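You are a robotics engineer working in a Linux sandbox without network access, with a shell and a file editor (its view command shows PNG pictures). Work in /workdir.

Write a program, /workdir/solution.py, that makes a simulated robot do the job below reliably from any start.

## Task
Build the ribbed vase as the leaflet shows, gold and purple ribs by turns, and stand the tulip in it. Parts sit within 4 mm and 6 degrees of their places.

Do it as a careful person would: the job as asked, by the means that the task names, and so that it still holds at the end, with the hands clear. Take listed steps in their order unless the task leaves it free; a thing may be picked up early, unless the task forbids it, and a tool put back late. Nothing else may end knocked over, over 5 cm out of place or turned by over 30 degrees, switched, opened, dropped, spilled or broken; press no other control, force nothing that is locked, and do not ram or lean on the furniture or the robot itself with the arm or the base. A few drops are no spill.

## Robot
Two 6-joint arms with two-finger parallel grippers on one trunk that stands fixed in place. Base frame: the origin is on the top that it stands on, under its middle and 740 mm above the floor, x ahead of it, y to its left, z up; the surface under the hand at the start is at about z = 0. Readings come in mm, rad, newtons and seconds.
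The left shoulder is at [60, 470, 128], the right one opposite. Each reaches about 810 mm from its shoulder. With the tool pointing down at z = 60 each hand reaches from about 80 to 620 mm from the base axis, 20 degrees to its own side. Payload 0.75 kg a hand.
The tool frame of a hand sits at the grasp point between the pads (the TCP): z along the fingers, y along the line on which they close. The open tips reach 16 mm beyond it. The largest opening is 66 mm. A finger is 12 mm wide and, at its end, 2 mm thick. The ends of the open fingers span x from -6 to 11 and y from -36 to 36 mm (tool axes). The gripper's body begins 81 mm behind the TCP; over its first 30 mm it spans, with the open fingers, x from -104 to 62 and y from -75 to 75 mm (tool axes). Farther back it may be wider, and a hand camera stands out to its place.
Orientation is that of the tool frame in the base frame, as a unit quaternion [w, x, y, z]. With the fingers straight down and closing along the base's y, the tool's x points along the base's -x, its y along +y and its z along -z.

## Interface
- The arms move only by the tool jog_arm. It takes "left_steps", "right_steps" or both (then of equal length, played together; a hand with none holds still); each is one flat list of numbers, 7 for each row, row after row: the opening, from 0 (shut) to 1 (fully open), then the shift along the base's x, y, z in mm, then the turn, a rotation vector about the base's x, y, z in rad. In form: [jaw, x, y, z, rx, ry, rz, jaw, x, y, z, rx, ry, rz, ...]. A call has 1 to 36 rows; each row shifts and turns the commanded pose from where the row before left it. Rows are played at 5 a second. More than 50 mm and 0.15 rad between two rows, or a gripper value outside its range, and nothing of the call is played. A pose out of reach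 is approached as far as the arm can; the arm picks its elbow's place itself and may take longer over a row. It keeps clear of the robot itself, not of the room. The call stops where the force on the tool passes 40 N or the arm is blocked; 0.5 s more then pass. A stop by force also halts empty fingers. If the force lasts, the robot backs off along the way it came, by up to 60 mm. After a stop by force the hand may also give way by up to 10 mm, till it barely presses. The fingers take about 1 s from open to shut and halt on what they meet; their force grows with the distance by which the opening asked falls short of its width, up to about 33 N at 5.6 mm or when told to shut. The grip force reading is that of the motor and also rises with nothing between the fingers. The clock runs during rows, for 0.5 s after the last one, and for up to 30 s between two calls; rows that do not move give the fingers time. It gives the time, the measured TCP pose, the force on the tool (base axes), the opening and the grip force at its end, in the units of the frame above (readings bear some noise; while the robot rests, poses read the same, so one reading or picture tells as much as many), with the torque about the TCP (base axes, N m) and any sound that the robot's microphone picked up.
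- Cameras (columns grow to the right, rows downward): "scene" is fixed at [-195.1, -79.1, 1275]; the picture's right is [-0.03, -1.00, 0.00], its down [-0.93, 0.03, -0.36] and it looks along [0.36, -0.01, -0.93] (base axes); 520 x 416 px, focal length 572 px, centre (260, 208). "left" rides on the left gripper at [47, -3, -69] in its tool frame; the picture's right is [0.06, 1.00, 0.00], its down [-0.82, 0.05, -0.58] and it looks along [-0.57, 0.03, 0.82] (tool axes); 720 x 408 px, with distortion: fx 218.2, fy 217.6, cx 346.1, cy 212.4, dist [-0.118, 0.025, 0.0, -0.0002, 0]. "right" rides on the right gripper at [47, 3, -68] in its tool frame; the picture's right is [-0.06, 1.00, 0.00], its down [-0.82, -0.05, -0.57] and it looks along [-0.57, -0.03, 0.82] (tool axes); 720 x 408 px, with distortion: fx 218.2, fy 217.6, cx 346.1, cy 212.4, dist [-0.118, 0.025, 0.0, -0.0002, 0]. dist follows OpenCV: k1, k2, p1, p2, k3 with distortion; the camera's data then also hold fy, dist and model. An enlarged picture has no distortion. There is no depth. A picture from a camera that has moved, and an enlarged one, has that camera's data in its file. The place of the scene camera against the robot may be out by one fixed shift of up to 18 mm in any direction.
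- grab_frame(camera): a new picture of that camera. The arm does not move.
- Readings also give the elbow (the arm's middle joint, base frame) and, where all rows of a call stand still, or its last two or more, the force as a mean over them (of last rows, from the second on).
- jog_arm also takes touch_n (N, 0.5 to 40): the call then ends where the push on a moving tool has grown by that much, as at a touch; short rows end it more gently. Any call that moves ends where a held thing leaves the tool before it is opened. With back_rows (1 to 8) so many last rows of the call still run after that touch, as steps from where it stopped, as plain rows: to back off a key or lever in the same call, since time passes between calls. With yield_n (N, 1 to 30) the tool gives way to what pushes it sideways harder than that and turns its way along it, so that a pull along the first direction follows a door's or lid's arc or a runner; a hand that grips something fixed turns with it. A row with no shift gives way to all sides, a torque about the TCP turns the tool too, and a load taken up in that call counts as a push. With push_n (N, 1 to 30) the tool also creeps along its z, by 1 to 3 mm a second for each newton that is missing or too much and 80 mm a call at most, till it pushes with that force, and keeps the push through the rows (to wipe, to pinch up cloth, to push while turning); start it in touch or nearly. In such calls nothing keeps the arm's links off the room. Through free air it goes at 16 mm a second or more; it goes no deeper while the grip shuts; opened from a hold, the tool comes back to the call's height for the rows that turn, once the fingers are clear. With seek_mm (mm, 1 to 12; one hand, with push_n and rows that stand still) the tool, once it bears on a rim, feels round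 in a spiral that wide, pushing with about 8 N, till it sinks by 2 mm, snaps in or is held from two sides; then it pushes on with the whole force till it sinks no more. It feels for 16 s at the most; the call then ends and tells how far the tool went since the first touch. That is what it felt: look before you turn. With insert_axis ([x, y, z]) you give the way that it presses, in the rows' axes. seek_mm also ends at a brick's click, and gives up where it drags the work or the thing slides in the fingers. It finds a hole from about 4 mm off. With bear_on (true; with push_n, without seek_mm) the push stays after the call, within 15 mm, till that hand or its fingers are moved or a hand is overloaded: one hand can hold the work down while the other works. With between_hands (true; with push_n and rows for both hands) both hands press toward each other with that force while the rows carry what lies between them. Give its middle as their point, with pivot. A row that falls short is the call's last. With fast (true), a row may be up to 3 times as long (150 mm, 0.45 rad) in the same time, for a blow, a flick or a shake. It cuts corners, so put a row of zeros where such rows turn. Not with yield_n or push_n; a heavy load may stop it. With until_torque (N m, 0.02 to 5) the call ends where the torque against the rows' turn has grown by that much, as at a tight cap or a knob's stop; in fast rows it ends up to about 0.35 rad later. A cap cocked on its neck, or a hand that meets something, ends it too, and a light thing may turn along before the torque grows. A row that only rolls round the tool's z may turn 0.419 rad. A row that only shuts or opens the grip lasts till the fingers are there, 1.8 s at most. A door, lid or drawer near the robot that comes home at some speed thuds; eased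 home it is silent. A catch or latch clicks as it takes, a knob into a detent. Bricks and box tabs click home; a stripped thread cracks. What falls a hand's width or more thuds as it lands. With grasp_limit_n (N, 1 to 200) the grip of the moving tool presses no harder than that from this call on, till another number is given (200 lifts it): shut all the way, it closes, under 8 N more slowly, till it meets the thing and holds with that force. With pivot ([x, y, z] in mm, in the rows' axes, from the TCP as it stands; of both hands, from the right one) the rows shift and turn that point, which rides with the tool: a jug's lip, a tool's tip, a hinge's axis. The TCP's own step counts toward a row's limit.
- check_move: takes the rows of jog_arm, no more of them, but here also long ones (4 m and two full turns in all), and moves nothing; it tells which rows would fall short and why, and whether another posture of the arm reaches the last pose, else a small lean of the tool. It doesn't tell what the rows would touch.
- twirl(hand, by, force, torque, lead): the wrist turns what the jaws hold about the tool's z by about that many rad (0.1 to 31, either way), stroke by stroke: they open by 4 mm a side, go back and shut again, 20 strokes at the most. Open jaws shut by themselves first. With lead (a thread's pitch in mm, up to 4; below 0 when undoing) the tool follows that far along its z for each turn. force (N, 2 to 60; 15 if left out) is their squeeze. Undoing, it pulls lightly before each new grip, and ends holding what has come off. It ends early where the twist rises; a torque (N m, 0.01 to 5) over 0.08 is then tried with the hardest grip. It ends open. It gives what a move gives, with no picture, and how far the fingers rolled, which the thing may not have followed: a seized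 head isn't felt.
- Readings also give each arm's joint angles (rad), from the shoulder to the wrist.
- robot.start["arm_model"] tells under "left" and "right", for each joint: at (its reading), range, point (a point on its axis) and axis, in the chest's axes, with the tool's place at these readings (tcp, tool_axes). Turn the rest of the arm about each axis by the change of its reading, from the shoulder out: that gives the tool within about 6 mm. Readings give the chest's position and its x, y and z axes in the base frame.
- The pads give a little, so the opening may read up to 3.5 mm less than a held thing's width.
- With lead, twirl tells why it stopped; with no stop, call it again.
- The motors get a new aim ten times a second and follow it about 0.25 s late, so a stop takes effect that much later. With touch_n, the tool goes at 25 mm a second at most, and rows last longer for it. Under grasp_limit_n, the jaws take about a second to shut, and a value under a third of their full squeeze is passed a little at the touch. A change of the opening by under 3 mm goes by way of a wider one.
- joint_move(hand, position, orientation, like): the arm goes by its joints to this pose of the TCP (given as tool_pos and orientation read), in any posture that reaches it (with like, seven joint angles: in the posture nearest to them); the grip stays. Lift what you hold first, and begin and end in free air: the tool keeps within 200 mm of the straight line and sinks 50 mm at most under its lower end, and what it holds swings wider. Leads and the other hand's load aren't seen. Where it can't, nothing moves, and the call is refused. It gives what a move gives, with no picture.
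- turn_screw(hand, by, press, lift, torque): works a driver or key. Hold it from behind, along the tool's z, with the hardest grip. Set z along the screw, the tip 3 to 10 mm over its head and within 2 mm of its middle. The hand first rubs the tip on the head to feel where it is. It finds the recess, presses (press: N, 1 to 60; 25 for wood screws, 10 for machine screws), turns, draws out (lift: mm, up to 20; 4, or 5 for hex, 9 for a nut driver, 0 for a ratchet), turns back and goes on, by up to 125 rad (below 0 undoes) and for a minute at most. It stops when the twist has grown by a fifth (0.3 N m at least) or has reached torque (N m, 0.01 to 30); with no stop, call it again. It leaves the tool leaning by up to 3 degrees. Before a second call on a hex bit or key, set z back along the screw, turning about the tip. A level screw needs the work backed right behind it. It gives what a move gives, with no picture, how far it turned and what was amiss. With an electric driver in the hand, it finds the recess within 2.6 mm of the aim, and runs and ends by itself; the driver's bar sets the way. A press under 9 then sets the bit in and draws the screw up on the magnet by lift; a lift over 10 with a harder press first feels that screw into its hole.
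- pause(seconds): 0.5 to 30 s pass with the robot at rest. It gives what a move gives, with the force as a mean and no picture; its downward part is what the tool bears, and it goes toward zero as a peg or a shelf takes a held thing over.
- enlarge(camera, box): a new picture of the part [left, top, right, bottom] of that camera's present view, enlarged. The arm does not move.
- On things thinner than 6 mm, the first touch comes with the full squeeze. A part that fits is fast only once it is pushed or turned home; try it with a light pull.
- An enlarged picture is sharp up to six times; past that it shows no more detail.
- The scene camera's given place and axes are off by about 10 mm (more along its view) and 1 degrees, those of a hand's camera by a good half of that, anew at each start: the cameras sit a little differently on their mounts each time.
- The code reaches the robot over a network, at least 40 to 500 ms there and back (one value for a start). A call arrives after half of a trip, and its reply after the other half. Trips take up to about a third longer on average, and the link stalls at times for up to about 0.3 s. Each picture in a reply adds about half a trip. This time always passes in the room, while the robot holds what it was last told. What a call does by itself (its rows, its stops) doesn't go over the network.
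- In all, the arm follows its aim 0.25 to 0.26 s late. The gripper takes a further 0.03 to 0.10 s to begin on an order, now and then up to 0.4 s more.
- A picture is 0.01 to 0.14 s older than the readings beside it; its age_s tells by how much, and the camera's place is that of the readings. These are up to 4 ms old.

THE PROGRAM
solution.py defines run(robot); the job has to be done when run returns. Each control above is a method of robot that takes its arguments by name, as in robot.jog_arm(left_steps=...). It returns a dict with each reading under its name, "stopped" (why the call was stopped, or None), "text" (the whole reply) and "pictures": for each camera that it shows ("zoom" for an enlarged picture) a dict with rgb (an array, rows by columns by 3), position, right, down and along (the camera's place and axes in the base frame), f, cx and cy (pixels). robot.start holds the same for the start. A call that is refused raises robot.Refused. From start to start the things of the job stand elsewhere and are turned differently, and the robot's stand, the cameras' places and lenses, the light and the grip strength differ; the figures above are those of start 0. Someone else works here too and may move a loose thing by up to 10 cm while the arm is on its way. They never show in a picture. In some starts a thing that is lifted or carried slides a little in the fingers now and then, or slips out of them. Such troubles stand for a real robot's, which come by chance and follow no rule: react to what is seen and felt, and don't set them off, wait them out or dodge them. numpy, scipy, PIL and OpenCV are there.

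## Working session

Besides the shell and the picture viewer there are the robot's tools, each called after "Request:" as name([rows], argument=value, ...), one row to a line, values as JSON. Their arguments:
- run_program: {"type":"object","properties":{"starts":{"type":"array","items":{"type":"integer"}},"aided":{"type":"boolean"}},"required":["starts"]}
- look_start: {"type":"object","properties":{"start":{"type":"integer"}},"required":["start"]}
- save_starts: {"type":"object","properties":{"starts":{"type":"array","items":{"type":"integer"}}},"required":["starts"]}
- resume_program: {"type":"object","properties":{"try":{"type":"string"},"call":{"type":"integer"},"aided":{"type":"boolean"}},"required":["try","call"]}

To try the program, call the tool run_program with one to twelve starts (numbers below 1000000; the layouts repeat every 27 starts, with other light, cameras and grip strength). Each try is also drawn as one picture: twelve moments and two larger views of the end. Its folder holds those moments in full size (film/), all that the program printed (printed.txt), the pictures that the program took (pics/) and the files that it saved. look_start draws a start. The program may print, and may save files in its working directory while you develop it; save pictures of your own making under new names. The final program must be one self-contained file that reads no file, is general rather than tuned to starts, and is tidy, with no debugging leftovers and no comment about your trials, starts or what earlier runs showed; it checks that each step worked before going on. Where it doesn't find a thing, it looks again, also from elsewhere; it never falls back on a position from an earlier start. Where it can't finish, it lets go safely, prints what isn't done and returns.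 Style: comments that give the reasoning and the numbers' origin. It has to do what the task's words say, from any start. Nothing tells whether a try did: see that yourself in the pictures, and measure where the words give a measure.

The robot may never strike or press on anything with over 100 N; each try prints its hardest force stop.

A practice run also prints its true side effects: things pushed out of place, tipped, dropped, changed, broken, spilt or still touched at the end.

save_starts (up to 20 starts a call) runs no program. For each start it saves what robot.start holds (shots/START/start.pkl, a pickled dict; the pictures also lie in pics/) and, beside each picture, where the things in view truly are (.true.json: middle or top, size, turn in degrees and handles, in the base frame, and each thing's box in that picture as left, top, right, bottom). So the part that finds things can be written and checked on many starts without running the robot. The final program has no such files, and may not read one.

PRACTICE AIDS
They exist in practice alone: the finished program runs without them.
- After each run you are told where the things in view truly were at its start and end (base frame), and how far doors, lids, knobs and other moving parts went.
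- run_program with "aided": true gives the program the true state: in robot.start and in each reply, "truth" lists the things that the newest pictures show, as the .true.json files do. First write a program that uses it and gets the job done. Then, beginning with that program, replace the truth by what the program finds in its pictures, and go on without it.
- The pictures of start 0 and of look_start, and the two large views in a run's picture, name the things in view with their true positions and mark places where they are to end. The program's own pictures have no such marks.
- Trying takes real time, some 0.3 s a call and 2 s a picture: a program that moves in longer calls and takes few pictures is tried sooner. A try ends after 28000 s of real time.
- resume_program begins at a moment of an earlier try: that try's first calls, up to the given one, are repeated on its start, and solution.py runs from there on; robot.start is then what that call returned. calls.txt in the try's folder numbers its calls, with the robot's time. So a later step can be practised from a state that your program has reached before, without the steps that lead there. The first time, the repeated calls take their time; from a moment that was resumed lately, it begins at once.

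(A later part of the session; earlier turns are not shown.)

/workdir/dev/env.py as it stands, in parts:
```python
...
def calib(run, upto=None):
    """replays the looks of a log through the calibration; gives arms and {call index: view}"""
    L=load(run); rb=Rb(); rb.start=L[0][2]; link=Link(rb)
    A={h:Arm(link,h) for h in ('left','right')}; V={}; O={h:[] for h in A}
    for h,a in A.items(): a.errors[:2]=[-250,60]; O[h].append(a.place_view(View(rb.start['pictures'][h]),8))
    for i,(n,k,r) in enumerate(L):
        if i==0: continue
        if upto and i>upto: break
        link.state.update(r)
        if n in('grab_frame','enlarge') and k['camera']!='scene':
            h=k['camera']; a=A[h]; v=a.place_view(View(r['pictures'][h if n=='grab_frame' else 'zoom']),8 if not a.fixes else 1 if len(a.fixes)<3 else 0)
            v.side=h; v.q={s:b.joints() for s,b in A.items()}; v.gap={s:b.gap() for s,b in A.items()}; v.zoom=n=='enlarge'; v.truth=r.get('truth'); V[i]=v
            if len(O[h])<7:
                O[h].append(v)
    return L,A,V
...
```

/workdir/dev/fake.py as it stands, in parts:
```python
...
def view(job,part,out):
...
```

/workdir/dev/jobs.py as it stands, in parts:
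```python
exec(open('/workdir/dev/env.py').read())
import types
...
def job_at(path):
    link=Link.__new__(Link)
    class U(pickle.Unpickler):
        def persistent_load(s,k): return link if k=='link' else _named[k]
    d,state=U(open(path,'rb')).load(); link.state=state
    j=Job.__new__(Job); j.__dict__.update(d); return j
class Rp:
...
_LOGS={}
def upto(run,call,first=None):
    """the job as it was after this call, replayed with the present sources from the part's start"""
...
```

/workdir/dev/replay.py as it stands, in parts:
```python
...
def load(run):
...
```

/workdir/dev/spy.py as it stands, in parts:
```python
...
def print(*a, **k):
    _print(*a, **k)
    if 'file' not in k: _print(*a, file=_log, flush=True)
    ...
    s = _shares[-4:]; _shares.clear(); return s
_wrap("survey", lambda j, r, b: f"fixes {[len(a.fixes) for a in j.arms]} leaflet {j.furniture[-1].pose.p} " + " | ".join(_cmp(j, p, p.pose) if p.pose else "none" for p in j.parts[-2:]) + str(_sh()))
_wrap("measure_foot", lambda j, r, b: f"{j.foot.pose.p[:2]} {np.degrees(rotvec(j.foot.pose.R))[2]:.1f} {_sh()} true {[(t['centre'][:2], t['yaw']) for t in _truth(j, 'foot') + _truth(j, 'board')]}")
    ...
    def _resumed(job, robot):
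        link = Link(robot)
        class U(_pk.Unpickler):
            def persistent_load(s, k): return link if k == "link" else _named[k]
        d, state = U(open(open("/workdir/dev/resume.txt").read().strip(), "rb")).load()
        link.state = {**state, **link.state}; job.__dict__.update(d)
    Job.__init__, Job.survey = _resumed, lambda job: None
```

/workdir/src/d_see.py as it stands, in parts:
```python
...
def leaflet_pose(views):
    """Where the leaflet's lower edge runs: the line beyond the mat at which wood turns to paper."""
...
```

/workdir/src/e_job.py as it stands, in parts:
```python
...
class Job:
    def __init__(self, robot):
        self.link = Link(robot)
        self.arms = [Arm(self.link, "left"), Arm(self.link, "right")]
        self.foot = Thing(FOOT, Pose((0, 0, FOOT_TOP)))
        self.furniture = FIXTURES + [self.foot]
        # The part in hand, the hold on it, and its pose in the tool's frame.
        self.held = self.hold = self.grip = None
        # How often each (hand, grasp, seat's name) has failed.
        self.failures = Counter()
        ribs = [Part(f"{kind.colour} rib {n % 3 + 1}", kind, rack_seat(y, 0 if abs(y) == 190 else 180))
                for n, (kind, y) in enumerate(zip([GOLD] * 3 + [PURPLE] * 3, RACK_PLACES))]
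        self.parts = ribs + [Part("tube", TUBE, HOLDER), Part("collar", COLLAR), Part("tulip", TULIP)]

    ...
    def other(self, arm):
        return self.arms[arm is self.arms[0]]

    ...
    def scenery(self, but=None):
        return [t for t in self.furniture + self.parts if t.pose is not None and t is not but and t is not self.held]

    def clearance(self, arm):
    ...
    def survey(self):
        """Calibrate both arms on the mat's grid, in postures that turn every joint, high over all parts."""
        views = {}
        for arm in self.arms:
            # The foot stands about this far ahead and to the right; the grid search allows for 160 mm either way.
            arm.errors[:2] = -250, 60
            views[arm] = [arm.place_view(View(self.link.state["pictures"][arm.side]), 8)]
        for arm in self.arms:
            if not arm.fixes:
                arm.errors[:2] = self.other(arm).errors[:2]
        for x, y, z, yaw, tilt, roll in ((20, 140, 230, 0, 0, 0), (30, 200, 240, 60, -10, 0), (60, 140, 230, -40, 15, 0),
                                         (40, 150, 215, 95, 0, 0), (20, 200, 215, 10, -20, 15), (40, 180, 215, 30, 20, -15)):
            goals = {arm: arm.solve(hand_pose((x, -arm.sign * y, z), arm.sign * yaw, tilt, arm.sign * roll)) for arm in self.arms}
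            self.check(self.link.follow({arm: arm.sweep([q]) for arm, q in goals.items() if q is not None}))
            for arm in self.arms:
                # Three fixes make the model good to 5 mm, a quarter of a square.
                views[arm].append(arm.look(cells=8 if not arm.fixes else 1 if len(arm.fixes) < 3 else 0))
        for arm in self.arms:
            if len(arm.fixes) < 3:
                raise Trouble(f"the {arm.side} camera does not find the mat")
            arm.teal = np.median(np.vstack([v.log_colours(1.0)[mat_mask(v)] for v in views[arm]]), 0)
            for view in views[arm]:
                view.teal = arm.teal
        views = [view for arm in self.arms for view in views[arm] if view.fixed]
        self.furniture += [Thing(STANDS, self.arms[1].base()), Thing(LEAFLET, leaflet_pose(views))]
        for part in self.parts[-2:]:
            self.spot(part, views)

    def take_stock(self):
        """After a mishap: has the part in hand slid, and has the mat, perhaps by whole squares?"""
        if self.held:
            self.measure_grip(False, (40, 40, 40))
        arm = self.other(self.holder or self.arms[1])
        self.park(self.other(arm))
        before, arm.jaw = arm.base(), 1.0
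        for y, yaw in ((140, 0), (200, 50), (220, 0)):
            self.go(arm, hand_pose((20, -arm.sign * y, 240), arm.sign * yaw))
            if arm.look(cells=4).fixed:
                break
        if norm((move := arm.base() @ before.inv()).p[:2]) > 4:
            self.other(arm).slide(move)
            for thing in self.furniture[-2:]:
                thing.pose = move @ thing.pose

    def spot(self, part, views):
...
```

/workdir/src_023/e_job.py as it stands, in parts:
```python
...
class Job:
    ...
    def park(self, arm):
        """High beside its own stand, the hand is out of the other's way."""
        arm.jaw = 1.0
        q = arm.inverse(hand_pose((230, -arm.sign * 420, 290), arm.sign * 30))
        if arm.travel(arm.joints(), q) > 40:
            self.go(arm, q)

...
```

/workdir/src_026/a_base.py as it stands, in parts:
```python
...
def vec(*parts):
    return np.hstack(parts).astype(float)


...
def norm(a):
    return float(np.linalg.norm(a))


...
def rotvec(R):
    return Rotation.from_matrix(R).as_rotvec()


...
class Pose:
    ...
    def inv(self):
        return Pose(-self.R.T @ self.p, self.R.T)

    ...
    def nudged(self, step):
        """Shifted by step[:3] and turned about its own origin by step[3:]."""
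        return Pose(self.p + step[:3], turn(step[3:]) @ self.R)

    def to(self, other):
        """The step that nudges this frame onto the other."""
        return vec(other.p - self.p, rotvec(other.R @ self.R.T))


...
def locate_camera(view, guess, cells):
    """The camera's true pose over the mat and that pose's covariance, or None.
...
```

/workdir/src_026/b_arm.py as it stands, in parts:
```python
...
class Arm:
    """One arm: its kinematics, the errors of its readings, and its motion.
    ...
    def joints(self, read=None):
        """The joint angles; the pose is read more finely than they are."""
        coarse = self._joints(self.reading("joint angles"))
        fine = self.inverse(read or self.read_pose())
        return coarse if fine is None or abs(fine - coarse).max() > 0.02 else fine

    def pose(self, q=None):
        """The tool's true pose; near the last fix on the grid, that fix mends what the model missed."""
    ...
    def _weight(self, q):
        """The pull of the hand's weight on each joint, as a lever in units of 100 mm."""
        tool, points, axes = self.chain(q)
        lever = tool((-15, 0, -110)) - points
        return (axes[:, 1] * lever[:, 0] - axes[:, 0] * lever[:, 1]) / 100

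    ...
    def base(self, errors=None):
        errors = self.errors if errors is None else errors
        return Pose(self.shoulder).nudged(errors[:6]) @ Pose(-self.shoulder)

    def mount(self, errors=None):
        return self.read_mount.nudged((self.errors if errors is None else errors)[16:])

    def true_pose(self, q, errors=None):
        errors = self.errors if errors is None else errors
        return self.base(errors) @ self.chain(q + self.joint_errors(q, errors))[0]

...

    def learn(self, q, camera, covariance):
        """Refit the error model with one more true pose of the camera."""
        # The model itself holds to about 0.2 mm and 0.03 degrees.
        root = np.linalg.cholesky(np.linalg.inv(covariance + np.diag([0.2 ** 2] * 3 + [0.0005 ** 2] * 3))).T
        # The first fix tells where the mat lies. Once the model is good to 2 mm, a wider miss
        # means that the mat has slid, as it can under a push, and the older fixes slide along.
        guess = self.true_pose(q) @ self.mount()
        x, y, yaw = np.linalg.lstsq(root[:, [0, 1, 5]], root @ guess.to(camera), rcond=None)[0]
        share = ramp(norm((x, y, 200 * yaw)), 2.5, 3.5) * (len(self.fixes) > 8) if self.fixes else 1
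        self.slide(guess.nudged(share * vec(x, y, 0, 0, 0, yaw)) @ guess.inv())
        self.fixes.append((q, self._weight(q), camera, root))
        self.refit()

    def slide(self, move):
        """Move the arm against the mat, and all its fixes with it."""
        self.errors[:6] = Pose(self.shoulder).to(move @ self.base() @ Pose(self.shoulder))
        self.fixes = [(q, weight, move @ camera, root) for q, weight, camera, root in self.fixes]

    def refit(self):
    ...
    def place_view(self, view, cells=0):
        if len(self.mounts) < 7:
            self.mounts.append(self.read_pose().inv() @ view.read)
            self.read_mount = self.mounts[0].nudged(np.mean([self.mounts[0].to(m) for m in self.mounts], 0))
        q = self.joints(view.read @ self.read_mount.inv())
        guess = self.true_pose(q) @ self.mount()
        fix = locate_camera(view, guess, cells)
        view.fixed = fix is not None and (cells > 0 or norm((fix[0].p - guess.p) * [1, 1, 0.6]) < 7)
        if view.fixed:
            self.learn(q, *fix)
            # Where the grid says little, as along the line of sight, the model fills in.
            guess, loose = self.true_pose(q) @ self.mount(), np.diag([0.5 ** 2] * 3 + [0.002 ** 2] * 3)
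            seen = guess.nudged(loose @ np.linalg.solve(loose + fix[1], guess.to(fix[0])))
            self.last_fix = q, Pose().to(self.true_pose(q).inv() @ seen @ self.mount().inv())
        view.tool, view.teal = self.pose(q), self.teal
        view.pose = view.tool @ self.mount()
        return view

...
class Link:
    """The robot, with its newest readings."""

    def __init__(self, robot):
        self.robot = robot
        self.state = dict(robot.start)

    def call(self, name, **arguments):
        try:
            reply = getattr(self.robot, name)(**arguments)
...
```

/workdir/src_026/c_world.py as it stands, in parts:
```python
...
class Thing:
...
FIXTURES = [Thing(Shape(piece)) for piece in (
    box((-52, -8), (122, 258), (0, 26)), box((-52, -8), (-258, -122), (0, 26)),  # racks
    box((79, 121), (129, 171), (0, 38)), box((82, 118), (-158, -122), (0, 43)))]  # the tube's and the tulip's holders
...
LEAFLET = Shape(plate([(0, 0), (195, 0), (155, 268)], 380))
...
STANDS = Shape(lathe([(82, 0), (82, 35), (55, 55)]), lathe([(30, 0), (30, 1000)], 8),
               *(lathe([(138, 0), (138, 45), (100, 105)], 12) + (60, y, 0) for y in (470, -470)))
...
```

```bash
cd /workdir; cp -r src src_027; python3 - <<'E'
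import re
p='src/b_arm.py'
a=open('src/a_base.py').read(); b=open(p).read(); e=open('src/e_job.py').read()
def rep(s,old,new):
    assert s.count(old)==1,(s.count(old),old); return s.replace(old,new)
b=rep(b,b[b.index('    def learn(self, q, camera, covariance):'):b.index('    def slide(self, move):')],'')
b=rep(b,b[b.index('        guess = self.true_pose(q) @ self.mount()\n        fix = locate_camera'):b.index('            # Where the grid says little')],
'''        fix = self.learn(q, view, cells)
        view.fixed = fix is not None
        if view.fixed:
''')
b=rep(b,'''    def slide(self, move):''','''    def learn(self, q, view, cells):
        """Refit the error model with one more picture of the grid; gives the camera's pose and covariance, or None."""
        guess = self.true_pose(q) @ self.mount()
        fix = locate_camera(view, guess, cells)
        if fix is None:
            return None
        miss = guess.to(fix[0])
        # After three fixes the model knows the camera's height to 5 mm and its tilt to 0.01 rad. A
        # fix that differs by more has too few lines to go by, and may be out by a whole square.
        if len(self.fixes) > 2 and (abs(miss[2]) > 7 or norm(miss[3:5]) > 0.015):
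            return None
        # The model itself holds to about 0.2 mm and 0.03 degrees.
        root = np.linalg.cholesky(np.linalg.inv(fix[1] + np.diag([0.2 ** 2] * 3 + [0.0005 ** 2] * 3))).T
        x, y, yaw = np.linalg.lstsq(root[:, [0, 1, 5]], root @ miss, rcond=None)[0]
        move = guess.nudged(vec(x, y, 0, 0, 0, yaw)) @ guess.inv()
        if not self.fixes:
            self.slide(move)
        elif len(self.fixes) > 4 and norm((x, y, 200 * yaw)) > 3.5:
            # No error of the model is that large: the mat has slid, for both arms and perhaps by more than it seems.
            if not cells:
                return self.learn(q, view, 2)
            for arm in self.link.arms:
                arm.slide(move)
        self.fixes.append((q, self._weight(q), fix[0], root))
        self.refit()
        return fix

    def slide(self, move):''')
b=rep(b,'''        self.state = dict(robot.start)
''','''        self.state = dict(robot.start)
        self.arms = [Arm(self, "left"), Arm(self, "right")]
''')
b=rep(b,'"""The robot, with its newest readings."""','"""The robot, with its arms and its newest readings."""')
e=rep(e,'''        self.arms = [Arm(self.link, "left"), Arm(self.link, "right")]
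''','''        self.arms = self.link.arms
''')
e=rep(e,'''        self.furniture = FIXTURES + [self.foot]
''','''        # What stays with the robot if the mat slides, with its poses in the base frame.
        self.room = [Thing(STANDS)]
''')
e=rep(e,'''        return [t for t in self.furniture + self.parts if t.pose is not None and t is not but and t is not self.held]
''','''        things = FIXTURES + [self.foot] + self.parts + [Thing(t.shape, self.arms[1].base() @ t.pose) for t in self.room]
        return [t for t in things if t.pose is not None and t is not but and t is not self.held]
''')
e=rep(e,'''        self.furniture += [Thing(STANDS, self.arms[1].base()), Thing(LEAFLET, leaflet_pose(views))]
''','''        self.room.append(Thing(LEAFLET, self.arms[1].base().inv() @ leaflet_pose(views)))
''')
e=rep(e,'''        before, arm.jaw = arm.base(), 1.0
''','''        arm.jaw = 1.0
''')
e=rep(e,'''        if norm((move := arm.base() @ before.inv()).p[:2]) > 4:
            self.other(arm).slide(move)
            for thing in self.furniture[-2:]:
                thing.pose = move @ thing.pose
''','')
open(p,'w').write(b); open('src/e_job.py','w').write(e)
s=open('dev/spy.py').read().replace('j.furniture[-1].pose.p','j.room[-1].pose.p')
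s=s.replace('link.state = {**state, **link.state}; job.__dict__.update(d)','link.state = {**state, **link.state}; job.__dict__.update(d); link.arms = job.arms')
s=s.replace('        link = Link(robot)\n','        link = Link.__new__(Link); link.robot = robot; link.state = dict(robot.start)\n')
open('dev/spy.py','w').write(s)
s=open('dev/jobs.py').read()
s=s.replace("j.__dict__.update(d); return j","j.__dict__.update(d); link.arms=j.arms\n    if 'room' not in d: j.room=[Thing(t.shape,j.arms[1].base().inv()@t.pose) for t in j.furniture[-2:]]\n    return j")
open('dev/jobs.py','w').write(s)
s=open('dev/env.py').read().replace("A={h:Arm(link,h) for h in ('left','right')}","A={a.side:a for a in link.arms}")
open('dev/env.py','w').write(s)
E
sed -n '/def place_view/,/return view/p' src/b_arm.py
cat > /tmp/t2.py <<'E'
exec(open('/workdir/dev/env.py').read())
_sl=Arm.slide
def sl(arm,move):
    if arm.fixes: print(' slide',arm.side,round(arm.link.state['time_s']),move.p,np.degrees(rotvec(move.R)))
    _sl(arm,move)
Arm.slide=sl
for run in sys.argv[1:]:
    L,A,V=calib(run); print(run,sum(v.fixed for v in V.values()),len(V),[a.base().p for a in A.values()])
E
export OMP_NUM_THREADS=1 OPENBLAS_NUM_THREADS=1; (python3 /tmp/t2.py 027_start114 026_start108 > /tmp/o1 2>&1 & python3 /tmp/t2.py 026_start110 023_start100 024_start107 > /tmp/o2 2>&1; wait); head -30 /tmp/o1 /tmp/o2
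```

```text
    def place_view(self, view, cells=0):
        if len(self.mounts) < 7:
            self.mounts.append(self.read_pose().inv() @ view.read)
            self.read_mount = self.mounts[0].nudged(np.mean([self.mounts[0].to(m) for m in self.mounts], 0))
        q = self.joints(view.read @ self.read_mount.inv())
        fix = self.learn(q, view, cells)
        view.fixed = fix is not None
        if view.fixed:
            # Where the grid says little, as along the line of sight, the model fills in.
            guess, loose = self.true_pose(q) @ self.mount(), np.diag([0.5 ** 2] * 3 + [0.002 ** 2] * 3)
            seen = guess.nudged(loose @ np.linalg.solve(loose + fix[1], guess.to(fix[0])))
            self.last_fix = q, Pose().to(self.true_pose(q).inv() @ seen @ self.mount().inv())
        view.tool, view.teal = self.pose(q), self.teal
        view.pose = view.tool @ self.mount()
        return view
==> /tmp/o1 <==
 slide left 412 [-1.1  7.7 -0. ] [ 0.  -0.  -0.2]
 slide right 412 [-1.1  7.7 -0. ] [ 0.  -0.  -0.2]
027_start114 240 251 [array([-276.2,  108.2,    2.1]), array([-261.8,  107. ,    2.9])]
026_start108 169 178 [array([-266.5,  101. ,    2.9]), array([-255.6,  101.2,    0.4])]

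==> /tmp/o2 <==
 slide left 353 [-0.5 11.3 -0. ] [-0.   0.  -0.3]
 slide right 353 [-0.5 11.3 -0. ] [-0.   0.  -0.3]
026_start110 214 219 [array([-207.6,   65.9,    4.4]), array([-217.5,   62.1,    0.5])]
 slide left 152 [ 6.9 29.4  0. ] [ 0.   0.  12.4]
 slide right 152 [ 6.9 29.4  0. ] [ 0.   0.  12.4]
023_start100 88 89 [array([-265.2,   76.4,    5.3]), array([-278.5,   69.3,   -0.6])]
024_start107 215 226 [array([-271.5,   99.9,    1.9]), array([-273.6,   97.7,   -1.2])]
```

```bash
cd /workdir; grep -n "purple rib 1" -A22 runs/027_start118/spy.txt | cut -c1-200 | sed -n 1,30p; sed -n '/gold rib 3/,/purple rib 1/p' runs/026_start110/spy.txt | cut -c1-170 | head -12
```

```text
26:== purple rib 1 from call 187
27:[511 #187] choose purple rib 1 right>air score -9 at [-14.   0. 102.] z [ 0.6  0.  -0.8] drop 0
28-[543 #196] take gap 5.7 [1.0] slip [-0.4  0.  -0.8  0.  -0.2  0. ]
29-[575 #207] measure_grip est [-52.2 106.2 254.5] err [-1.2  0.2  1.5] tilt 2/3 yaw 90/90 tip moved [ 8.  -0.4  3.4] turned [ 0.3  3.  -0.2] [1.0]
30-[615 #222] take gap 6.0 [0.88] slip [ 0.   0.  -0.2  0.  -0.   0. ]
31:[615 #222] choose purple rib 1 left>90 score -5 at [ 6.  0. 60.] z [-0.7  0.  -0.7] drop 0
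32-[641 #235] measure_foot [0.3 0.5] 0.5 [0.98, 0.65] true [([266.0, -99.0], -90.0), ([290.0, -100.0], -90.0)]
33-[641 #235] measure_grip est [ -1.   62.8 122.5] err [-1.   0.8  0.5] tilt 0/0 yaw 90/90 tip moved [-3.1  0.5 -1.3] turned [ 0.  -0.5  0.3] [0.98]
34-[756 #286] lower False est [  0.7  60.2 117.1] err [-0.3  0.2  0.1] tilt 0/1 yaw 91/91 calls 50
35-[782 #295] measure_grip est [  0.7  59.6 160.9] err [-0.3  0.6  0.9] tilt 0/0 yaw 90/90 tip moved [ 1.   0.1 -0.3] turned [-0.3  0.1  0.1] [0.98]
36-[800 #298] take_stock base [array([-271.1,  100.5,   -0.1]), array([-272.9,  100.3,    3.5])]
37-[831 #312] measure_foot [0.3 0.6] 0.7 [0.98, 0.68] true [([266.0, -99.0], -90.0), ([290.0, -100.0], -90.0)]
38-[831 #312] measure_grip est [  1.9  59.6 119. ] err [-1.1  0.6  1. ] tilt 2/3 yaw 90/91 tip moved [0.1 0.5 4.8] turned [-0.1  2.2  0.1] [0.98]
39-[954 #366] lower False est [ -0.8  59.5 117.6] err [-0.8  1.5  0.6] tilt 0/0 yaw 90/91 calls 53
40-[980 #375] measure_grip est [ -1.3  57.9 159.6] err [-0.3  0.9  0.6] tilt 1/1 yaw 90/91 tip moved [ 1.4 -0.7  0.7] turned [-0.1  0.4  0. ] [0.97]
41-[998 #378] take_stock base [array([-271.1,  100.5,   -0.1]), array([-272.9,  100.3,    4. ])]
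42-[1024 #391] measure_foot [-0.1  1.1] 0.3 [0.96, 0.83] true [([265.0, -99.0], -90.0), ([290.0, -100.0], -90.0)]
43-[1024 #391] measure_grip est [  0.5  59.5 120.7] err [-0.5  0.5  0.7] tilt 0/0 yaw 91/91 tip moved [-0.7  0.5  0.6] turned [ 0.2  0.  -0. ] [0.99]
44-[1143 #443] lower False est [ -1.6  59.4 116.2] err [-0.6  0.4  0.2] tilt 0/1 yaw 90/91 calls 50
45-[1169 #452] measure_grip est [  0.1  59.4 158.5] err [-0.9  0.4  0.5] tilt 1/1 yaw 90/91 tip moved [ 0.2 -0.5 -0.8] turned [-0.2 -0.3 -0.1] [0.98]
46-[1186 #455] take_stock base [array([-271.2,  100.5,   -0.2]), array([-272.9,  100.2,    4.3])]
47:the purple rib 1 does not go in
48-no camera can be brought into view
49:[1193 #460] choose purple rib 1 left>90 score -12 at [ 6.  0. 60.] z [-0.7  0.  -0.7] drop 0
50-[1228 #474] measure_foot [0.1 1. ] 0.5 [0.87, 0.57] true [([266.0, -99.0], -90.0), ([290.0, -100.0], -90.0)]
51-[1228 #474] measure_grip est [  2.6  60.9 122.9] err [-0.4  0.9  0.9] tilt 0/0 yaw 90/91 tip moved [-0.9  0.5 -0.3] turned [-0.1 -0.2  0. ] [0.98]
52-[1308 #507] lower True est [-0.4 42.  88.4] err [-0.4  1.   0.4] tilt 1/1 yaw 91/91 calls 32
53:[1336 #517] measure purple rib 1 True est [-0.4 42.  89.2] err [-0.4  0.   1.2] tilt 0/0 yaw 91/91 [0.96] off [0.1 1.  0.4]
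54-== purple rib 2 from call 517
55-[1336 #517] choose purple rib 2 right>330 score -1 at [ 0.  0. 60.] z [-0.5  0.  -0.9] drop 0
== gold rib 3 from call 134
[320 #134] choose gold rib 3 left>150 score -0 at [ 0.  0. 60.] z [ 0.  0. -1.] drop 0
[338 #142] take gap 5.7 [1.0] slip [-0.2 -0.   0.4  0.  -0.1  0. ]
DROPPED gold rib 3 at [-29.6 175.5 131.3] call 147
[369 #159] measure_foot [ 0.1 -0.9] 0.2 [0.08, 0.1] true [([215.0, -63.0], -89.0), ([240.0, -61.0], -90.0)]
[369 #159] measure_grip est [-57.2  32.4  93.7] err [ -0.2 -10.6   0.7] tilt 6/6 yaw 150/150 tip moved [ 9.3  1.1 30.8] turned [-0.8  5.1  0.2] [0.78]
[469 #205] lower False est [-53.   28.6 116.1] err [  0.  -11.4   1.1] tilt 1/2 yaw 150/150 calls 44
[488 #217] measure_foot [ 0.1 -0.9] 0.2 [0.1, 0.11] true [([215.0, -63.0], -89.0), ([240.0, -62.0], -90.0)]
[511 #229] measure_foot [ 0.1 -0.9] 0.2 [0.45, 0.48, 0.12, 0.1] true [([215.0, -63.0], -89.0), ([240.0, -62.0], -90.0)]
[511 #229] measure_grip est [-52.8  21.4 164.6] err [ -0.8 -18.6   0.6] tilt 2/2 yaw 150/151 tip moved [-0.9 -9.3  1. ] turned [2.  1.3 0. ] [0.95]
[608 #273] lower False est [-52.1  28.7 122.2] err [ -0.1 -19.3   0.2] tilt 0/2 yaw 150/151 calls 42
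[627 #285] measure_foot [ 0.1 -0.9] 0.2 [0.09, 0.08] true [([215.0, -63.0], -89.0), ([240.0, -62.0], -90.0)]
```

```bash
cd /workdir; cat > /tmp/t4.py <<'E'
exec(open('/workdir/dev/jobs.py').read())
run=sys.argv[1]; a,b=int(sys.argv[2]),int(sys.argv[3])
L=load(run); j=job_at(f'/workdir/runs/{run}/job{sys.argv[4]}.pkl'); side=sys.argv[5]
arm=[x for x in j.arms if x.side==side][0]
tipz=None
for i in range(a,b+1):
    n,k,r=L[i]; j.link.state.update(r); st=k.get(side+'_steps')
    if not st: continue
    s=np.array(st).reshape(-1,7); p=arm.true_pose(arm.joints())
    t=[t for t in r.get('truth') or [] if 'purple' in t['name'] and t['centre'][2]>86]
    print(i,f"n{len(s)}",'d',s[:,1:4].sum(0),'peak',np.cumsum(s[:,1:4],0)[-2],'p',p.p,'F',np.array(r[side+'_wrist_force']),np.degrees(arm.joints()) if i==a else '',[np.array(x['centre']) for x in t])
E
python3 /tmp/t4.py 027_start118 237 270 187 left
```

```text
237 n8 d [ 1.4 -3.4  1.6] peak [ 1.8 -5.5 -2. ] p [  2.2  58.2 126.8] F [-0.7  1.6  0.3] [ -60.2   29.5   86.   -44.4   30.1 -118.7] [array([267., -42., 124.])]
238 n9 d [ -0.8 -17.7  -6. ] peak [ -0.9 -20.2 -10.9] p [  0.9  41.  118. ] F [-1.5  2.4  0.5]  [array([266., -59., 115.])]
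239 n6 d [-0.1 -0.2 -5.5] peak [  0.5   1.2 -15.1] p [ -0.5  40.2 114.5] F [-1.9  2.5  0. ]  [array([264., -59., 112.])]
240 n6 d [ 0.4  0.  -4. ] peak [ -0.5   1.2 -13.6] p [ -0.4  40.7 111.1] F [-2.2  1.8  0.4]  [array([265., -59., 108.])]
241 n5 d [ 0.3 -0.1 -0.5] peak [ 0.7 -1.5 -4.5] p [  0.5  40.6 111.1] F [ 0.2 -0.7  1.7]  [array([265., -59., 108.])]
242 n5 d [-0.1  0.  -0.6] peak [-0.4 -0.9 -5. ] p [  0.9  40.9 110.7] F [-0.3  0.9  0.7]  [array([266., -59., 108.])]
243 n8 d [-0.1 -0.2 -7. ] peak [ -1.3   0.8 -17. ] p [  0.2  39.  105.8] F [ 0.1 -1.2  2. ]  [array([265., -61., 103.])]
244 n8 d [-0.3 -1.1 -3.3] peak [ -1.1   0.1 -12.7] p [  0.3  38.5 105.8] F [-3.3  3.4  1.1]  [array([265., -61., 103.])]
245 n8 d [0.6 0.  0. ] peak [ 1.1  1.7 -8.9] p [  0.7  38.1 106.2] F [ 2.7 -2.3  4. ]  [array([266., -62., 103.])]
246 n7 d [-0.5  1.2 12.3] peak [ 1.   0.8 22.3] p [  0.   41.1 105.5] F [ 1.  -2.1  0.5]  [array([265., -59., 103.])]
247 n6 d [ 0.   1.2 -2.6] peak [1.1 2.8 2.9] p [  0.6  41.7 103.7] F [-2.9  2.8 -0.7]  [array([265., -58., 101.])]
248 n6 d [-0.1  0.2  2.6] peak [ 0.8  0.  11.7] p [ -0.4  41.4 104.9] F [ 0.7 -2.2 -1. ]  [array([265., -58., 102.])]
249 n6 d [0.3 0.3 2.1] peak [1.1 1.7 8.2] p [  1.   42.3 107. ] F [ 2.3 -5.4  0.4]  [array([266., -57., 104.])]
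250 n5 d [-0.3 -0.1  1.2] peak [-1.5  0.3  6.4] p [  0.9  42.  108.2] F [ 2.7 -3.5  0. ]  [array([266., -58., 105.])]
251 n5 d [-0.2  0.   0.7] peak [-1.  -0.8  7.9] p [  0.3  42.6 107.6] F [-1.7  1.9 -0.4]  [array([265., -57., 105.])]
252 n7 d [ 0.2 -0.4 -5.6] peak [ -0.6   0.6 -15.1] p [  0.8  41.6 107.4] F [-0.4  0.   0.7]  [array([266., -58., 105.])]
253 n8 d [ 0.9 -1.  -1.6] peak [ 1.6 -2.  -7.3] p [  0.9  40.6 107.9] F [ 0.3 -0.3 -1.2]  [array([266., -59., 105.])]
254 n8 d [0.1 0.  0.5] peak [ 0.5  1.2 -8.8] p [  1.1  41.  106.6] F [ 0.2 -0.6  0.3]  [array([266., -59., 104.])]
255 n7 d [ 0.1 -0.  -1.3] peak [ 1.  -0.7 -7.1] p [  0.4  40.8 107. ] F [-0.7  0.9  1.2]  [array([265., -59., 104.])]
256 n7 d [-0.7  0.   0.4] peak [-0.6 -1.  -6.1] p [  1.5  41.  106.6] F [0.6 0.4 0.5]  [array([266., -59., 104.])]
257 n6 d [-0.6  1.3 11.1] peak [-0.4  0.4 21. ] p [  0.2  42.7 111.8] F [-0.6  1.9 -0.2]  [array([265., -57., 109.])]
258 n5 d [ 0.1 -2.5 -2.4] peak [ 0.1 -5.1 -6.7] p [  0.2  38.8 116.2] F [-0.5  3.   0.1]  [array([265., -61., 113.])]
259 n6 d [ 0.2  0.3 -2.7] peak [  0.8   0.5 -10. ] p [  0.9  40.2 111.3] F [-0.4  2.  -0.1]  [array([266., -59., 108.])]
260 n5 d [-0.2 -0.3 -0.8] peak [-1.2 -0.  -8.5] p [ -0.   38.6 112.7] F [ 0.1 -0.5  0. ]  [array([265., -61., 110.])]
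261 n5 d [ 0.2  0.4 -1.4] peak [  0.5   2.2 -10. ] p [  1.  40. 111.] F [0.3 2.1 0.4]  [array([266., -60., 108.])]
262 n5 d [-0.2 -0.2 -0.6] peak [-0.9  0.4 -8.1] p [  0.6  39.8 110.7] F [-3.5  6.7  0.6]  [array([266., -60., 108.])]
263 n8 d [ 0.1 -0.2 -7. ] peak [  0.6   1.4 -17.1] p [ -0.2  37.6 105.6] F [ 1.4 -2.4  2.4]  [array([265., -62., 103.])]
264 n8 d [-0.4 -1.1 -3.5] peak [ -1.1  -0.  -12.8] p [ -0.5  36.2 106.4] F [-0.1 -0.2  1.5]  [array([265., -63., 103.])]
265 n8 d [0.2 0.  0.9] peak [ 0.4  2.4 -8.8] p [ -0.6  36.3 106.4] F [ 0.6 -1.4  1.6]  [array([264., -63., 103.])]
266 n7 d [-0.   1.2 11.7] peak [ 1.8  0.9 21.8] p [  0.9  39.3 106.1] F [ 4.2 -7.3  0.4]  [array([266., -60., 103.])]
267 n6 d [-1.1  1.2 -2.6] peak [-2.9  1.8  2.8] p [ -0.4  40.8 104.8] F [-1.   1.9 -0.1]  [array([264., -59., 102.])]
268 n6 d [-0.2  0.   2.2] peak [-0.7 -0.9 11.3] p [ -0.6  40.5 106.6] F [ 3.3 -4.   0.3]  [array([264., -59., 104.])]
269 n5 d [-0.1  0.1  1.3] peak [-1.1  1.   6.4] p [ -0.   40.7 107.8] F [ 1.3 -2.7  0.5]  [array([265., -59., 105.])]
270 n5 d [-0.4  0.   0.8] peak [-1.6  0.3  6.8] p [ -1.6  40.7 108.1] F [ 2.3 -2.5  0.1]  [array([263., -59., 105.])]
```

```bash
cd /workdir; grep -l "seek_mm" dev/*.py runs/*/solution.py | head -20; grep -h "seek" runs/*/calls.txt | cut -c1-220 | head -12; echo; grep -h "lower" runs/02[1-7]*/spy.txt | awk '{print $4, $NF}' | sort -k1,1 -k2,2n | uniq -c | awk '{printf "%s:%s×%s ", $2,$3,$1}'
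```

```text
dev/p4.py
runs/012_start2/solution.py

False:35×1 False:42×2 False:44×1 False:46×1 False:50×3 False:53×2 False:58×1 True:10×4 True:11×16 True:12×16 True:13×13 True:14×25 True:15×29 True:16×17 True:17×13 True:18×6 True:19×7 True:20×8 True:21×5 True:22×4 True:23×4 True:24×2 True:25×4 True:26×1 True:27×2 True:28×2 True:32×2 True:33×1 True:35×1 True:37×1 True:41×1 True:43×1 True:44×1 True:45×1 True:56×1 True:59×2 
```

```bash
cd /workdir; grep -n -B12 -A8 "seek_mm" dev/p4.py | cut -c1-200 | head -60; grep -n -i "seek\|sank\|felt\|feel" runs/012_start2/printed.txt runs/012_start2/calls.txt | cut -c1-400 | head; sed -n 1,30p runs/012_start2/printed.txt | cut -c1-220
```

```text
8-    slot = Pose(36.2 * heading(210) + [0, 0, 30], about(EZ, 210)); F = np.array([215, -50, 0])
9-    grip = lambda: R.mount() @ seat
10-    for off in ((0, 2.5), (-3, 0), (3, -3), (0, -4), (-3, 3), (5, 0)):
11-        goal = slot @ Pose(vec(off, 0))
12-        R.move(goal.shifted(0, 0, 50) @ grip().inv(), speed=10)
13-        now = lambda: R.pose() @ R.mount() @ seat
14-        for h in (34, 25, 21, 19):
15-            R.nudge((now() @ grip().inv()).to(goal.shifted(0, 0, h) @ grip().inv()), speed=5)
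16-        def show(tag):
17-            e = slot.inv() @ now(); t = min([t for t in link.state['truth'] if 'purple' in t['name']], key=lambda t: norm(t['centre'] - F - now().p))
18-            print(tag, e(np.array([0, 0, -15.])), np.degrees(rotvec(e.R)), R.reading('wrist_force'), link.state['time_s'], t['centre'] - F, t['tilt'], now().inv()(t['centre'] - F) - [5, 0, 58])
19-        show(str(off))
20:        r = link.call('jog_arm', right_steps=[0, 0, 0, 0, 0, 0, 0] * 5, push_n=12, seek_mm=5, insert_axis=[0, 0, -1])
21-        show('   seek'); print('    ', r['stopped'], r['text'].split('time_s')[0][:300])
22-        R.command = R.read_pose()
23-        R.nudge(vec(0, 0, 40, 0, 0, 0), speed=6); show('   up')
runs/012_start2/printed.txt:3:   seek [ 4.5  4.  -1. ] [-0.   1.  -0.3] [5.9, -1.6, 12.1] 75.8 [-38. -28. 103.] 2 [-0.2  1.2  1.1]
runs/012_start2/printed.txt:7:   seek [  0.5  -5.1 -16.8] [ 1.  -0.4 -0.6] [1.9, 8.0, 9.6] 98.7 [-38. -16.  88.] 3 [-0.3  1.3  1.8]
runs/012_start2/printed.txt:8:     stopped in row 5 (right hand): it sank and bears again, or is held from two sides; the commanded pose is now the measured one 
runs/012_start2/printed.txt:11:   seek [ -0.2   2.4 -17.7] [-1.8  1.6  0.3] [-1.0, -3.4, 6.9] 125.7 [-34. -27.  88.] 4 [-0.2  1.6  3. ]
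runs/012_start2/printed.txt:15:   seek [ 1.9 -0.6 -4.4] [-0.4  0.6 -0.1] [4.5, -2.6, 12.0] 151.0 [-38. -23. 103.] 1 [0.5 1.  4.5]
runs/012_start2/printed.txt:19:   seek [-8.9  9.1 -6.1] [-1.7  2.  -0.7] [3.4, 11.8, 11.6] 176.3 [-24. -29. 103.] 5 [0.2 1.8 6.4]
runs/012_start2/printed.txt:23:   seek [  1.9   3.9 -20.9] [-1.7  1.5  1. ] [-0.8, -1.1, 0.4] 198.9 [-36. -29.  88.] 2 [0.6 0.8 6.2]
runs/012_start2/printed.txt:24:     stopped in row 5 (right hand): it sank and bears again, or is held from two sides; the commanded pose is now the measured one 
/workdir/runs/012_start2 True
(0, 2.5) [0.5 2.5 3.5] [ 0.  -0.2  0.1] [1.0, 2.0, 5.4] 58.3 [-34. -23. 106.] 0 [-0.5  0.5 -0.5]
   seek [ 4.5  4.  -1. ] [-0.   1.  -0.3] [5.9, -1.6, 12.1] 75.8 [-38. -28. 103.] 2 [-0.2  1.2  1.1]
     None 
   up [16.4  3.1 17.7] [ 1.5 -1.4 -0. ] [-0.8, -4.1, -5.4] 77.9 [-47. -30. 122.] 3 [-0.1  1.3  1.2]
(-3, 0) [-1.4 -0.8  2.7] [ 0.1 -0.2  0.1] [-1.4, -1.9, 2.3] 83.5 [-34. -20. 107.] 1 [-0.1  1.3  1.3]
   seek [  0.5  -5.1 -16.8] [ 1.  -0.4 -0.6] [1.9, 8.0, 9.6] 98.7 [-38. -16.  88.] 3 [-0.3  1.3  1.8]
     stopped in row 5 (right hand): it sank and bears again, or is held from two sides; the commanded pose is now the measured one 
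   up [ 2.4 -2.4  9.6] [ 1.9 -1.3 -0.6] [0.4, -0.9, -6.6] 100.8 [-38. -18. 115.] 2 [-0.   1.5  2.3]
(3, -3) [ 2.6 -4.3  9.9] [-0.6  0.7  0. ] [1.5, 4.0, 5.0] 106.3 [-40. -20. 115.] 2 [-0.1  0.8  2.2]
   seek [ -0.2   2.4 -17.7] [-1.8  1.6  0.3] [-1.0, -3.4, 6.9] 125.7 [-34. -27.  88.] 4 [-0.2  1.6  3. ]
     None 
   up [ 6.6 10.2 -1.4] [ 1.1 -1.2  0.3] [-0.3, -1.6, -6.6] 127.7 [-35. -32. 104.] 2 [0.1 1.4 2.3]
(0, -4) [ 0.7 -3.5  3.9] [-0.1 -0.5  0. ] [-1.1, 0.2, 3.9] 133.3 [-37. -19. 109.] 1 [0.3 1.4 2.1]
   seek [ 1.9 -0.6 -4.4] [-0.4  0.6 -0.1] [4.5, -2.6, 12.0] 151.0 [-38. -23. 103.] 1 [0.5 1.  4.5]
     None 
   up [11.5  0.5 13.9] [ 1.4 -1.6 -0. ] [-0.5, -2.6, -5.3] 153.1 [-45. -25. 121.] 2 [0.8 0.6 3.9]
(-3, 3) [-4.1  3.5  5.8] [ 0.1  0.5 -0.3] [2.6, 7.7, 3.6] 158.0 [-31. -23. 113.] 1 [0.6 1.1 4.2]
   seek [-8.9  9.1 -6.1] [-1.7  2.  -0.7] [3.4, 11.8, 11.6] 176.3 [-24. -29. 103.] 5 [0.2 1.8 6.4]
     None 
   up [ 0.7 18.3 11.3] [ 1.  -0.8 -0.6] [-0.3, -0.8, -6.9] 178.4 [-27. -36. 120.] 1 [0.6 0.8 5.6]
(5, 0) [4.9 0.7 4.5] [0.1 0.2 0.3] [1.6, 1.5, 4.9] 184.0 [-40. -24. 113.] 0 [0.3 0.2 5.5]
   seek [  1.9   3.9 -20.9] [-1.7  1.5  1. ] [-0.8, -1.1, 0.4] 198.9 [-36. -29.  88.] 2 [0.6 0.8 6.2]
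     stopped in row 5 (right hand): it sank and bears again, or is held from two sides; the commanded pose is now the measured one 
   up [4.2 6.9 5.8] [-0.4  0.1  1.1] [-0.6, 0.5, -8.3] 200.9 [-36. -30. 115.] 1 [0.6 0.5 6.3]
```

```bash
cd /workdir; for f in runs/02[1-7]*/spy.txt; do awk -v f=$(basename $(dirname $f)) '/^==/{p=$2" "$3" "$4} /choose/{c=$0} / lower /{ if ($NF>=19) {split(c,a," "); s=""; for(i=4;i<=NF&&i<=9;i++) s=s" "a[i]; print f, p, $4, $NF, "|", s}}' $f; done | grep -v "tube\|tulip" | cut -c1-120
```

```text
021_start41 purple rib 3 True 22 |  purple rib 3 right>210 score -2
021_start43 purple rib 1 True 23 |  purple rib 1 right>90 score -9
021_start56 gold rib 1 True 20 |  gold rib 1 left>270 score -1
021_start56 gold rib 3 True 27 |  gold rib 3 left>150 score -0
023_start100 gold rib 1 True 56 |  gold rib 1 right>270 score -58
023_start102 gold rib 3 True 22 |  gold rib 3 left>150 score -1
023_start104 gold rib 3 True 28 |  gold rib 3 left>150 score -0
023_start105 purple rib 1 False 50 |  purple rib 1 left>90 score -4
024_start100 gold rib 1 False 35 |  gold rib 1 right>270 score -9
024_start102 purple rib 1 True 21 |  purple rib 1 right>90 score -8
024_start105 gold rib 1 True 25 |  gold rib 1 left>270 score -1
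024_start106 gold rib 1 True 25 |  gold rib 1 left>270 score -1
026_start108 purple rib 2 True 20 |  purple rib 2 right>330 score -2
026_start109 gold rib 1 True 59 |  gold rib 1 left>270 score -5
026_start109 purple rib 1 False 53 |  purple rib 1 left>90 score -4
026_start109 purple rib 2 True 23 |  purple rib 2 right>330 score -2
026_start110 gold rib 1 True 25 |  gold rib 1 left>270 score -1
026_start110 gold rib 2 True 19 |  gold rib 2 left>30 score -2
026_start110 gold rib 3 False 44 |  gold rib 3 left>150 score -0
026_start110 gold rib 3 False 42 |  gold rib 3 left>150 score -0
026_start110 gold rib 3 False 42 |  gold rib 3 left>150 score -0
026_start110 purple rib 1 True 35 |  purple rib 1 left>90 score -11
026_start110 purple rib 2 True 43 |  purple rib 2 right>330 score -2
026_start110 purple rib 3 True 32 |  purple rib 3 right>210 score -2
026_start111 gold rib 1 True 23 |  gold rib 1 left>270 score -1
026_start111 gold rib 2 True 23 |  gold rib 2 left>30 score -0
026_start111 gold rib 3 True 33 |  gold rib 3 left>150 score -1
026_start111 purple rib 1 False 58 |  purple rib 1 left>90 score -10
026_start111 purple rib 1 True 44 |  purple rib 1 left>90 score -10
027_start111 gold rib 1 True 26 |  gold rib 1 left>270 score -1
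027_start111 purple rib 2 True 41 |  purple rib 2 right>330 score -2
027_start112 gold rib 2 True 19 |  gold rib 2 right>30 score -4
027_start112 purple rib 1 True 59 |  purple rib 1 left>90 score -5
027_start114 gold rib 3 False 46 |  gold rib 3 left>150 score -1
027_start115 purple rib 2 True 22 |  purple rib 2 right>330 score -2
027_start117 gold rib 3 True 28 |  gold rib 3 left>150 score -1
027_start117 purple rib 1 True 37 |  purple rib 1 left>90 score -5
027_start118 purple rib 1 False 50 |  purple rib 1 left>90 score -5
027_start118 purple rib 1 False 53 |  purple rib 1 left>90 score -5
027_start118 purple rib 1 False 50 |  purple rib 1 left>90 score -5
027_start118 purple rib 1 True 32 |  purple rib 1 left>90 score -12
```

```bash
cd /workdir; cat > /tmp/t4.py <<'E'
exec(open('/workdir/dev/jobs.py').read())
run=sys.argv[1]; a,b=int(sys.argv[2]),int(sys.argv[3])
j=upto(run,a); L=_LOGS[run]; arm=j.holder; side=arm.side; seat=j.seat_for()
out=[]
for i in range(a,b+1):
    n,k,r=L[i]; j.link.state.update(r); st=k.get(side+'_steps')
    if not st: continue
    s=np.array(st).reshape(-1,7); p=seat.pose.inv()@arm.pose()@j.grip
    out.append(f"{i} dz{s[:,3].sum():+5.1f} tip{p(j.held.kind.tip)-j.held.kind.tip} rot{np.degrees(rotvec(p.R))}")
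for k in range(0,len(out),2): print(' | '.join(o.ljust(56) for o in out[k:k+2]))
E
python3 /tmp/t4.py 027_start118 238 285; python3 /tmp/t4.py 027_start118 476 507
```

```text
replay ended: 238 wants jog_arm
238 dz -6.0 tip[ 0.5 -0.8 26.9] rot[-0.2 -0.2  0.2]      | 239 dz -5.5 tip[-0.9  1.2 23.4] rot[ 0.2  0.3 -0.3]     
240 dz -4.0 tip[-0.5  0.9 19.9] rot[ 0.   0.3 -0.4]      | 241 dz -0.5 tip[-0.6 -0.1 20. ] rot[-0.1  0.3 -0.2]     
242 dz -0.6 tip[-0.1 -0.4 19.6] rot[0.1 0.1 0.2]         | 243 dz -7.0 tip[-2.7  0.4 14.7] rot[0.2 0.7 0.3]        
244 dz -3.3 tip[-3.1 -0.2 14.7] rot[-0.2  0.7  0.1]      | 245 dz +0.0 tip[-3.6 -0.7 15.1] rot[-0.3  0.7 -0. ]     
246 dz+12.3 tip[ 1.3  0.4 14.3] rot[-0.  -0.7 -0.2]      | 247 dz -2.6 tip[ 1.5 -0.1 12.5] rot[ 0.  -0.5  0.3]     
248 dz +2.6 tip[ 1.1  1.1 13.8] rot[ 0.2 -0.3 -0.1]      | 249 dz +2.1 tip[ 2.1 -0.7 15.8] rot[-0.1 -0.4 -0.2]     
250 dz +1.2 tip[ 1.2 -0.2 17. ] rot[0.2 0.  0.2]         | 251 dz +0.7 tip[ 2.4  0.3 16.4] rot[ 0.2 -0.4 -0. ]     
252 dz -5.6 tip[ 0.1 -0.8 16.3] rot[-0.3  0.5 -0. ]      | 253 dz -1.6 tip[-0.7 -0.9 16.8] rot[-0.3  0.4 -0.3]     
254 dz +0.5 tip[-0.6 -1.  15.5] rot[-0.2  0.7  0.1]      | 255 dz -1.3 tip[-0.9 -0.3 15.9] rot[-0.3  0.7 -0.4]     
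256 dz +0.4 tip[-0.4 -1.6 15.5] rot[-0.4  0.4  0.1]      | 257 dz+11.1 tip[ 2.2 -0.  20.6] rot[-0.2 -0.2 -0.1]     
258 dz -2.4 tip[-3.  -0.4 25.1] rot[-0.5  0.8 -0.2]      | 259 dz -2.7 tip[-0.4 -0.6 20.1] rot[-0.1 -0.1  0. ]     
260 dz -0.8 tip[-2.7  0.4 21.6] rot[-0.1  0.4 -0. ]      | 261 dz -1.4 tip[-0.6 -0.6 19.9] rot[-0.  -0.1  0.2]     
262 dz -0.6 tip[-1.  -0.3 19.6] rot[-0.1 -0.   0.3]      | 263 dz -7.0 tip[-4.2  0.5 14.5] rot[-0.1  0.7 -0.1]     
264 dz -3.5 tip[-5.8  0.3 15.3] rot[-0.5  1.  -0.3]      | 265 dz +0.9 tip[-5.6  0.5 15.3] rot[-0.5  0.9 -0.4]     
266 dz+11.7 tip[-1.  -0.  14.9] rot[ 0.3 -0.3  0.1]      | 267 dz -2.6 tip[ 0.3  0.8 13.6] rot[-0.  -0.2 -0.1]     
268 dz +2.2 tip[ 0.2  1.3 15.5] rot[ 0.2 -0.3 -0.2]      | 269 dz +1.3 tip[ 0.1  0.4 16.6] rot[-0.  -0.1  0.1]     
270 dz +0.8 tip[ 0.3  2.4 16.9] rot[ 0.3 -0.2 -0.2]      | 271 dz +0.7 tip[-0.7  1.7 17.3] rot[ 0.   0.2 -0.2]     
272 dz -5.8 tip[ 0.   0.7 15.2] rot[-0.1  0.3  0.3]      | 273 dz -2.8 tip[-2.1  1.2 16.5] rot[-0.3  0.9 -0.1]     
274 dz +1.4 tip[-1.3  1.2 16. ] rot[-0.2  0.5 -0.2]      | 275 dz+10.5 tip[-0.6  2.1 20.4] rot[-0.1  0.2 -0.1]     
276 dz -2.4 tip[-0.4 -0.7 20.8] rot[ 0.   0.3 -0. ]      | 277 dz -1.0 tip[-0.3 -1.5 21.7] rot[-0.4  0.2  0. ]     
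278 dz -1.4 tip[-0.7 -1.4 20.7] rot[-0.1  0.1  0.1]      | 279 dz -1.0 tip[-0.7 -1.1 20.7] rot[-0.2  0.1 -0. ]     
280 dz -1.0 tip[-0.7 -0.7 20.3] rot[ 0.   0.2 -0.1]      | 281 dz -7.4 tip[-0.1 -0.7 14.2] rot[0.1 0.  0.3]        
282 dz -3.8 tip[-3.6 -1.  14.6] rot[0.2 0.9 0.5]         | 283 dz +0.4 tip[-3.3 -1.4 14.7] rot[-0.   0.7  0.3]     
284 dz+12.4 tip[-0.3  0.3 15. ] rot[ 0.2 -0.1 -0.1]      | 285 dz +7.0 tip[ 0.4 -1.  21.9] rot[ 0.4 -0.5 -0. ]     
the purple rib 1 does not go in
no camera can be brought into view
replay ended: 476 wants jog_arm
476 dz +0.1 tip[18.7 -3.3 34.7] rot[-0.2 -0.1 -0.2]      | 477 dz -5.6 tip[ 0.1 -0.3 27.6] rot[-0.2  0.2  0.1]     
478 dz -5.9 tip[-0.7  0.1 21.9] rot[0.2 0.2 0. ]         | 479 dz -3.5 tip[-0.2 -0.9 20.3] rot[-0.2  0.  -0. ]     
480 dz -0.8 tip[-1.1 -1.2 20.4] rot[-0.2  0.3  0.1]      | 481 dz -0.9 tip[ 0.   0.2 19.2] rot[ 0.2  0.  -0. ]     
482 dz -6.8 tip[ 0.6 -0.5 13. ] rot[-0.1  0.   0.2]      | 483 dz -5.1 tip[-0.7 -1.  12.6] rot[0.2 0.5 0.3]        
484 dz -0.3 tip[-2.1 -1.1 12.1] rot[-0.2  0.5 -0.1]      | 485 dz+14.4 tip[ 2.2  0.6 15. ] rot[ 0.3 -0.6 -0. ]     
486 dz -2.6 tip[ 1.2  0.4 15. ] rot[ 0.3 -0.2  0.4]      | 487 dz +1.6 tip[ 1.8  0.3 15.7] rot[-0.1 -0.4 -0.4]     
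488 dz +1.2 tip[ 1.4  0.5 16.1] rot[ 0.3 -0.3 -0. ]      | 489 dz +1.1 tip[ 1.3 -0.7 16.8] rot[-0.1 -0.2 -0.3]     
490 dz +0.7 tip[ 1.4 -1.5 16.8] rot[-0.  -0.1  0.2]      | 491 dz -5.7 tip[ 0.4  0.1 14.7] rot[0.2 0.6 0.1]        
492 dz -3.3 tip[-1.4  0.2 13.6] rot[-0.3  0.7 -0.1]      | 493 dz -1.1 tip[-1.1 -0.5 12.7] rot[-0.3  0.6  0.3]     
494 dz -0.9 tip[-0.9 -0.1 11.9] rot[-0.2  0.5 -0.1]      | 495 dz -0.9 tip[-0.9 -0.1 10.9] rot[-0.2  0.6  0.1]     
496 dz -1.0 tip[-0.9 -0.1  9.3] rot[0.  0.5 0.2]         | 497 dz -1.6 tip[-0.9 -0.1  7.9] rot[-0.2  0.6  0.2]     
498 dz -1.4 tip[-0.8  0.3  6.3] rot[0.1 0.5 0.2]         | 499 dz -1.6 tip[-1.4  0.2  5.2] rot[0.  0.6 0.3]        
500 dz -1.1 tip[-0.7  0.2  4.6] rot[-0.1  0.5  0.2]      | 501 dz -0.6 tip[-0.8  0.   2.9] rot[-0.   0.4  0.2]     
502 dz -1.7 tip[-0.9 -0.1  2.2] rot[-0.1  0.6  0. ]      | 503 dz -0.7 tip[-0.7 -0.3  1.1] rot[-0.1  0.4 -0. ]     
504 dz -0.2 tip[-0.9 -0.2  0.5] rot[-0.1  0.5  0.2]      | 505 dz -0.0 tip[-0.7 -0.1  0.4] rot[-0.   0.4  0.2]     
506 dz -0.0 tip[-1.  -0.1  0.4] rot[-0.   0.5  0.4]      | 507 dz +0.0 tip[-0.8 -0.2  0.4] rot[-0.1  0.5  0. ]     
```

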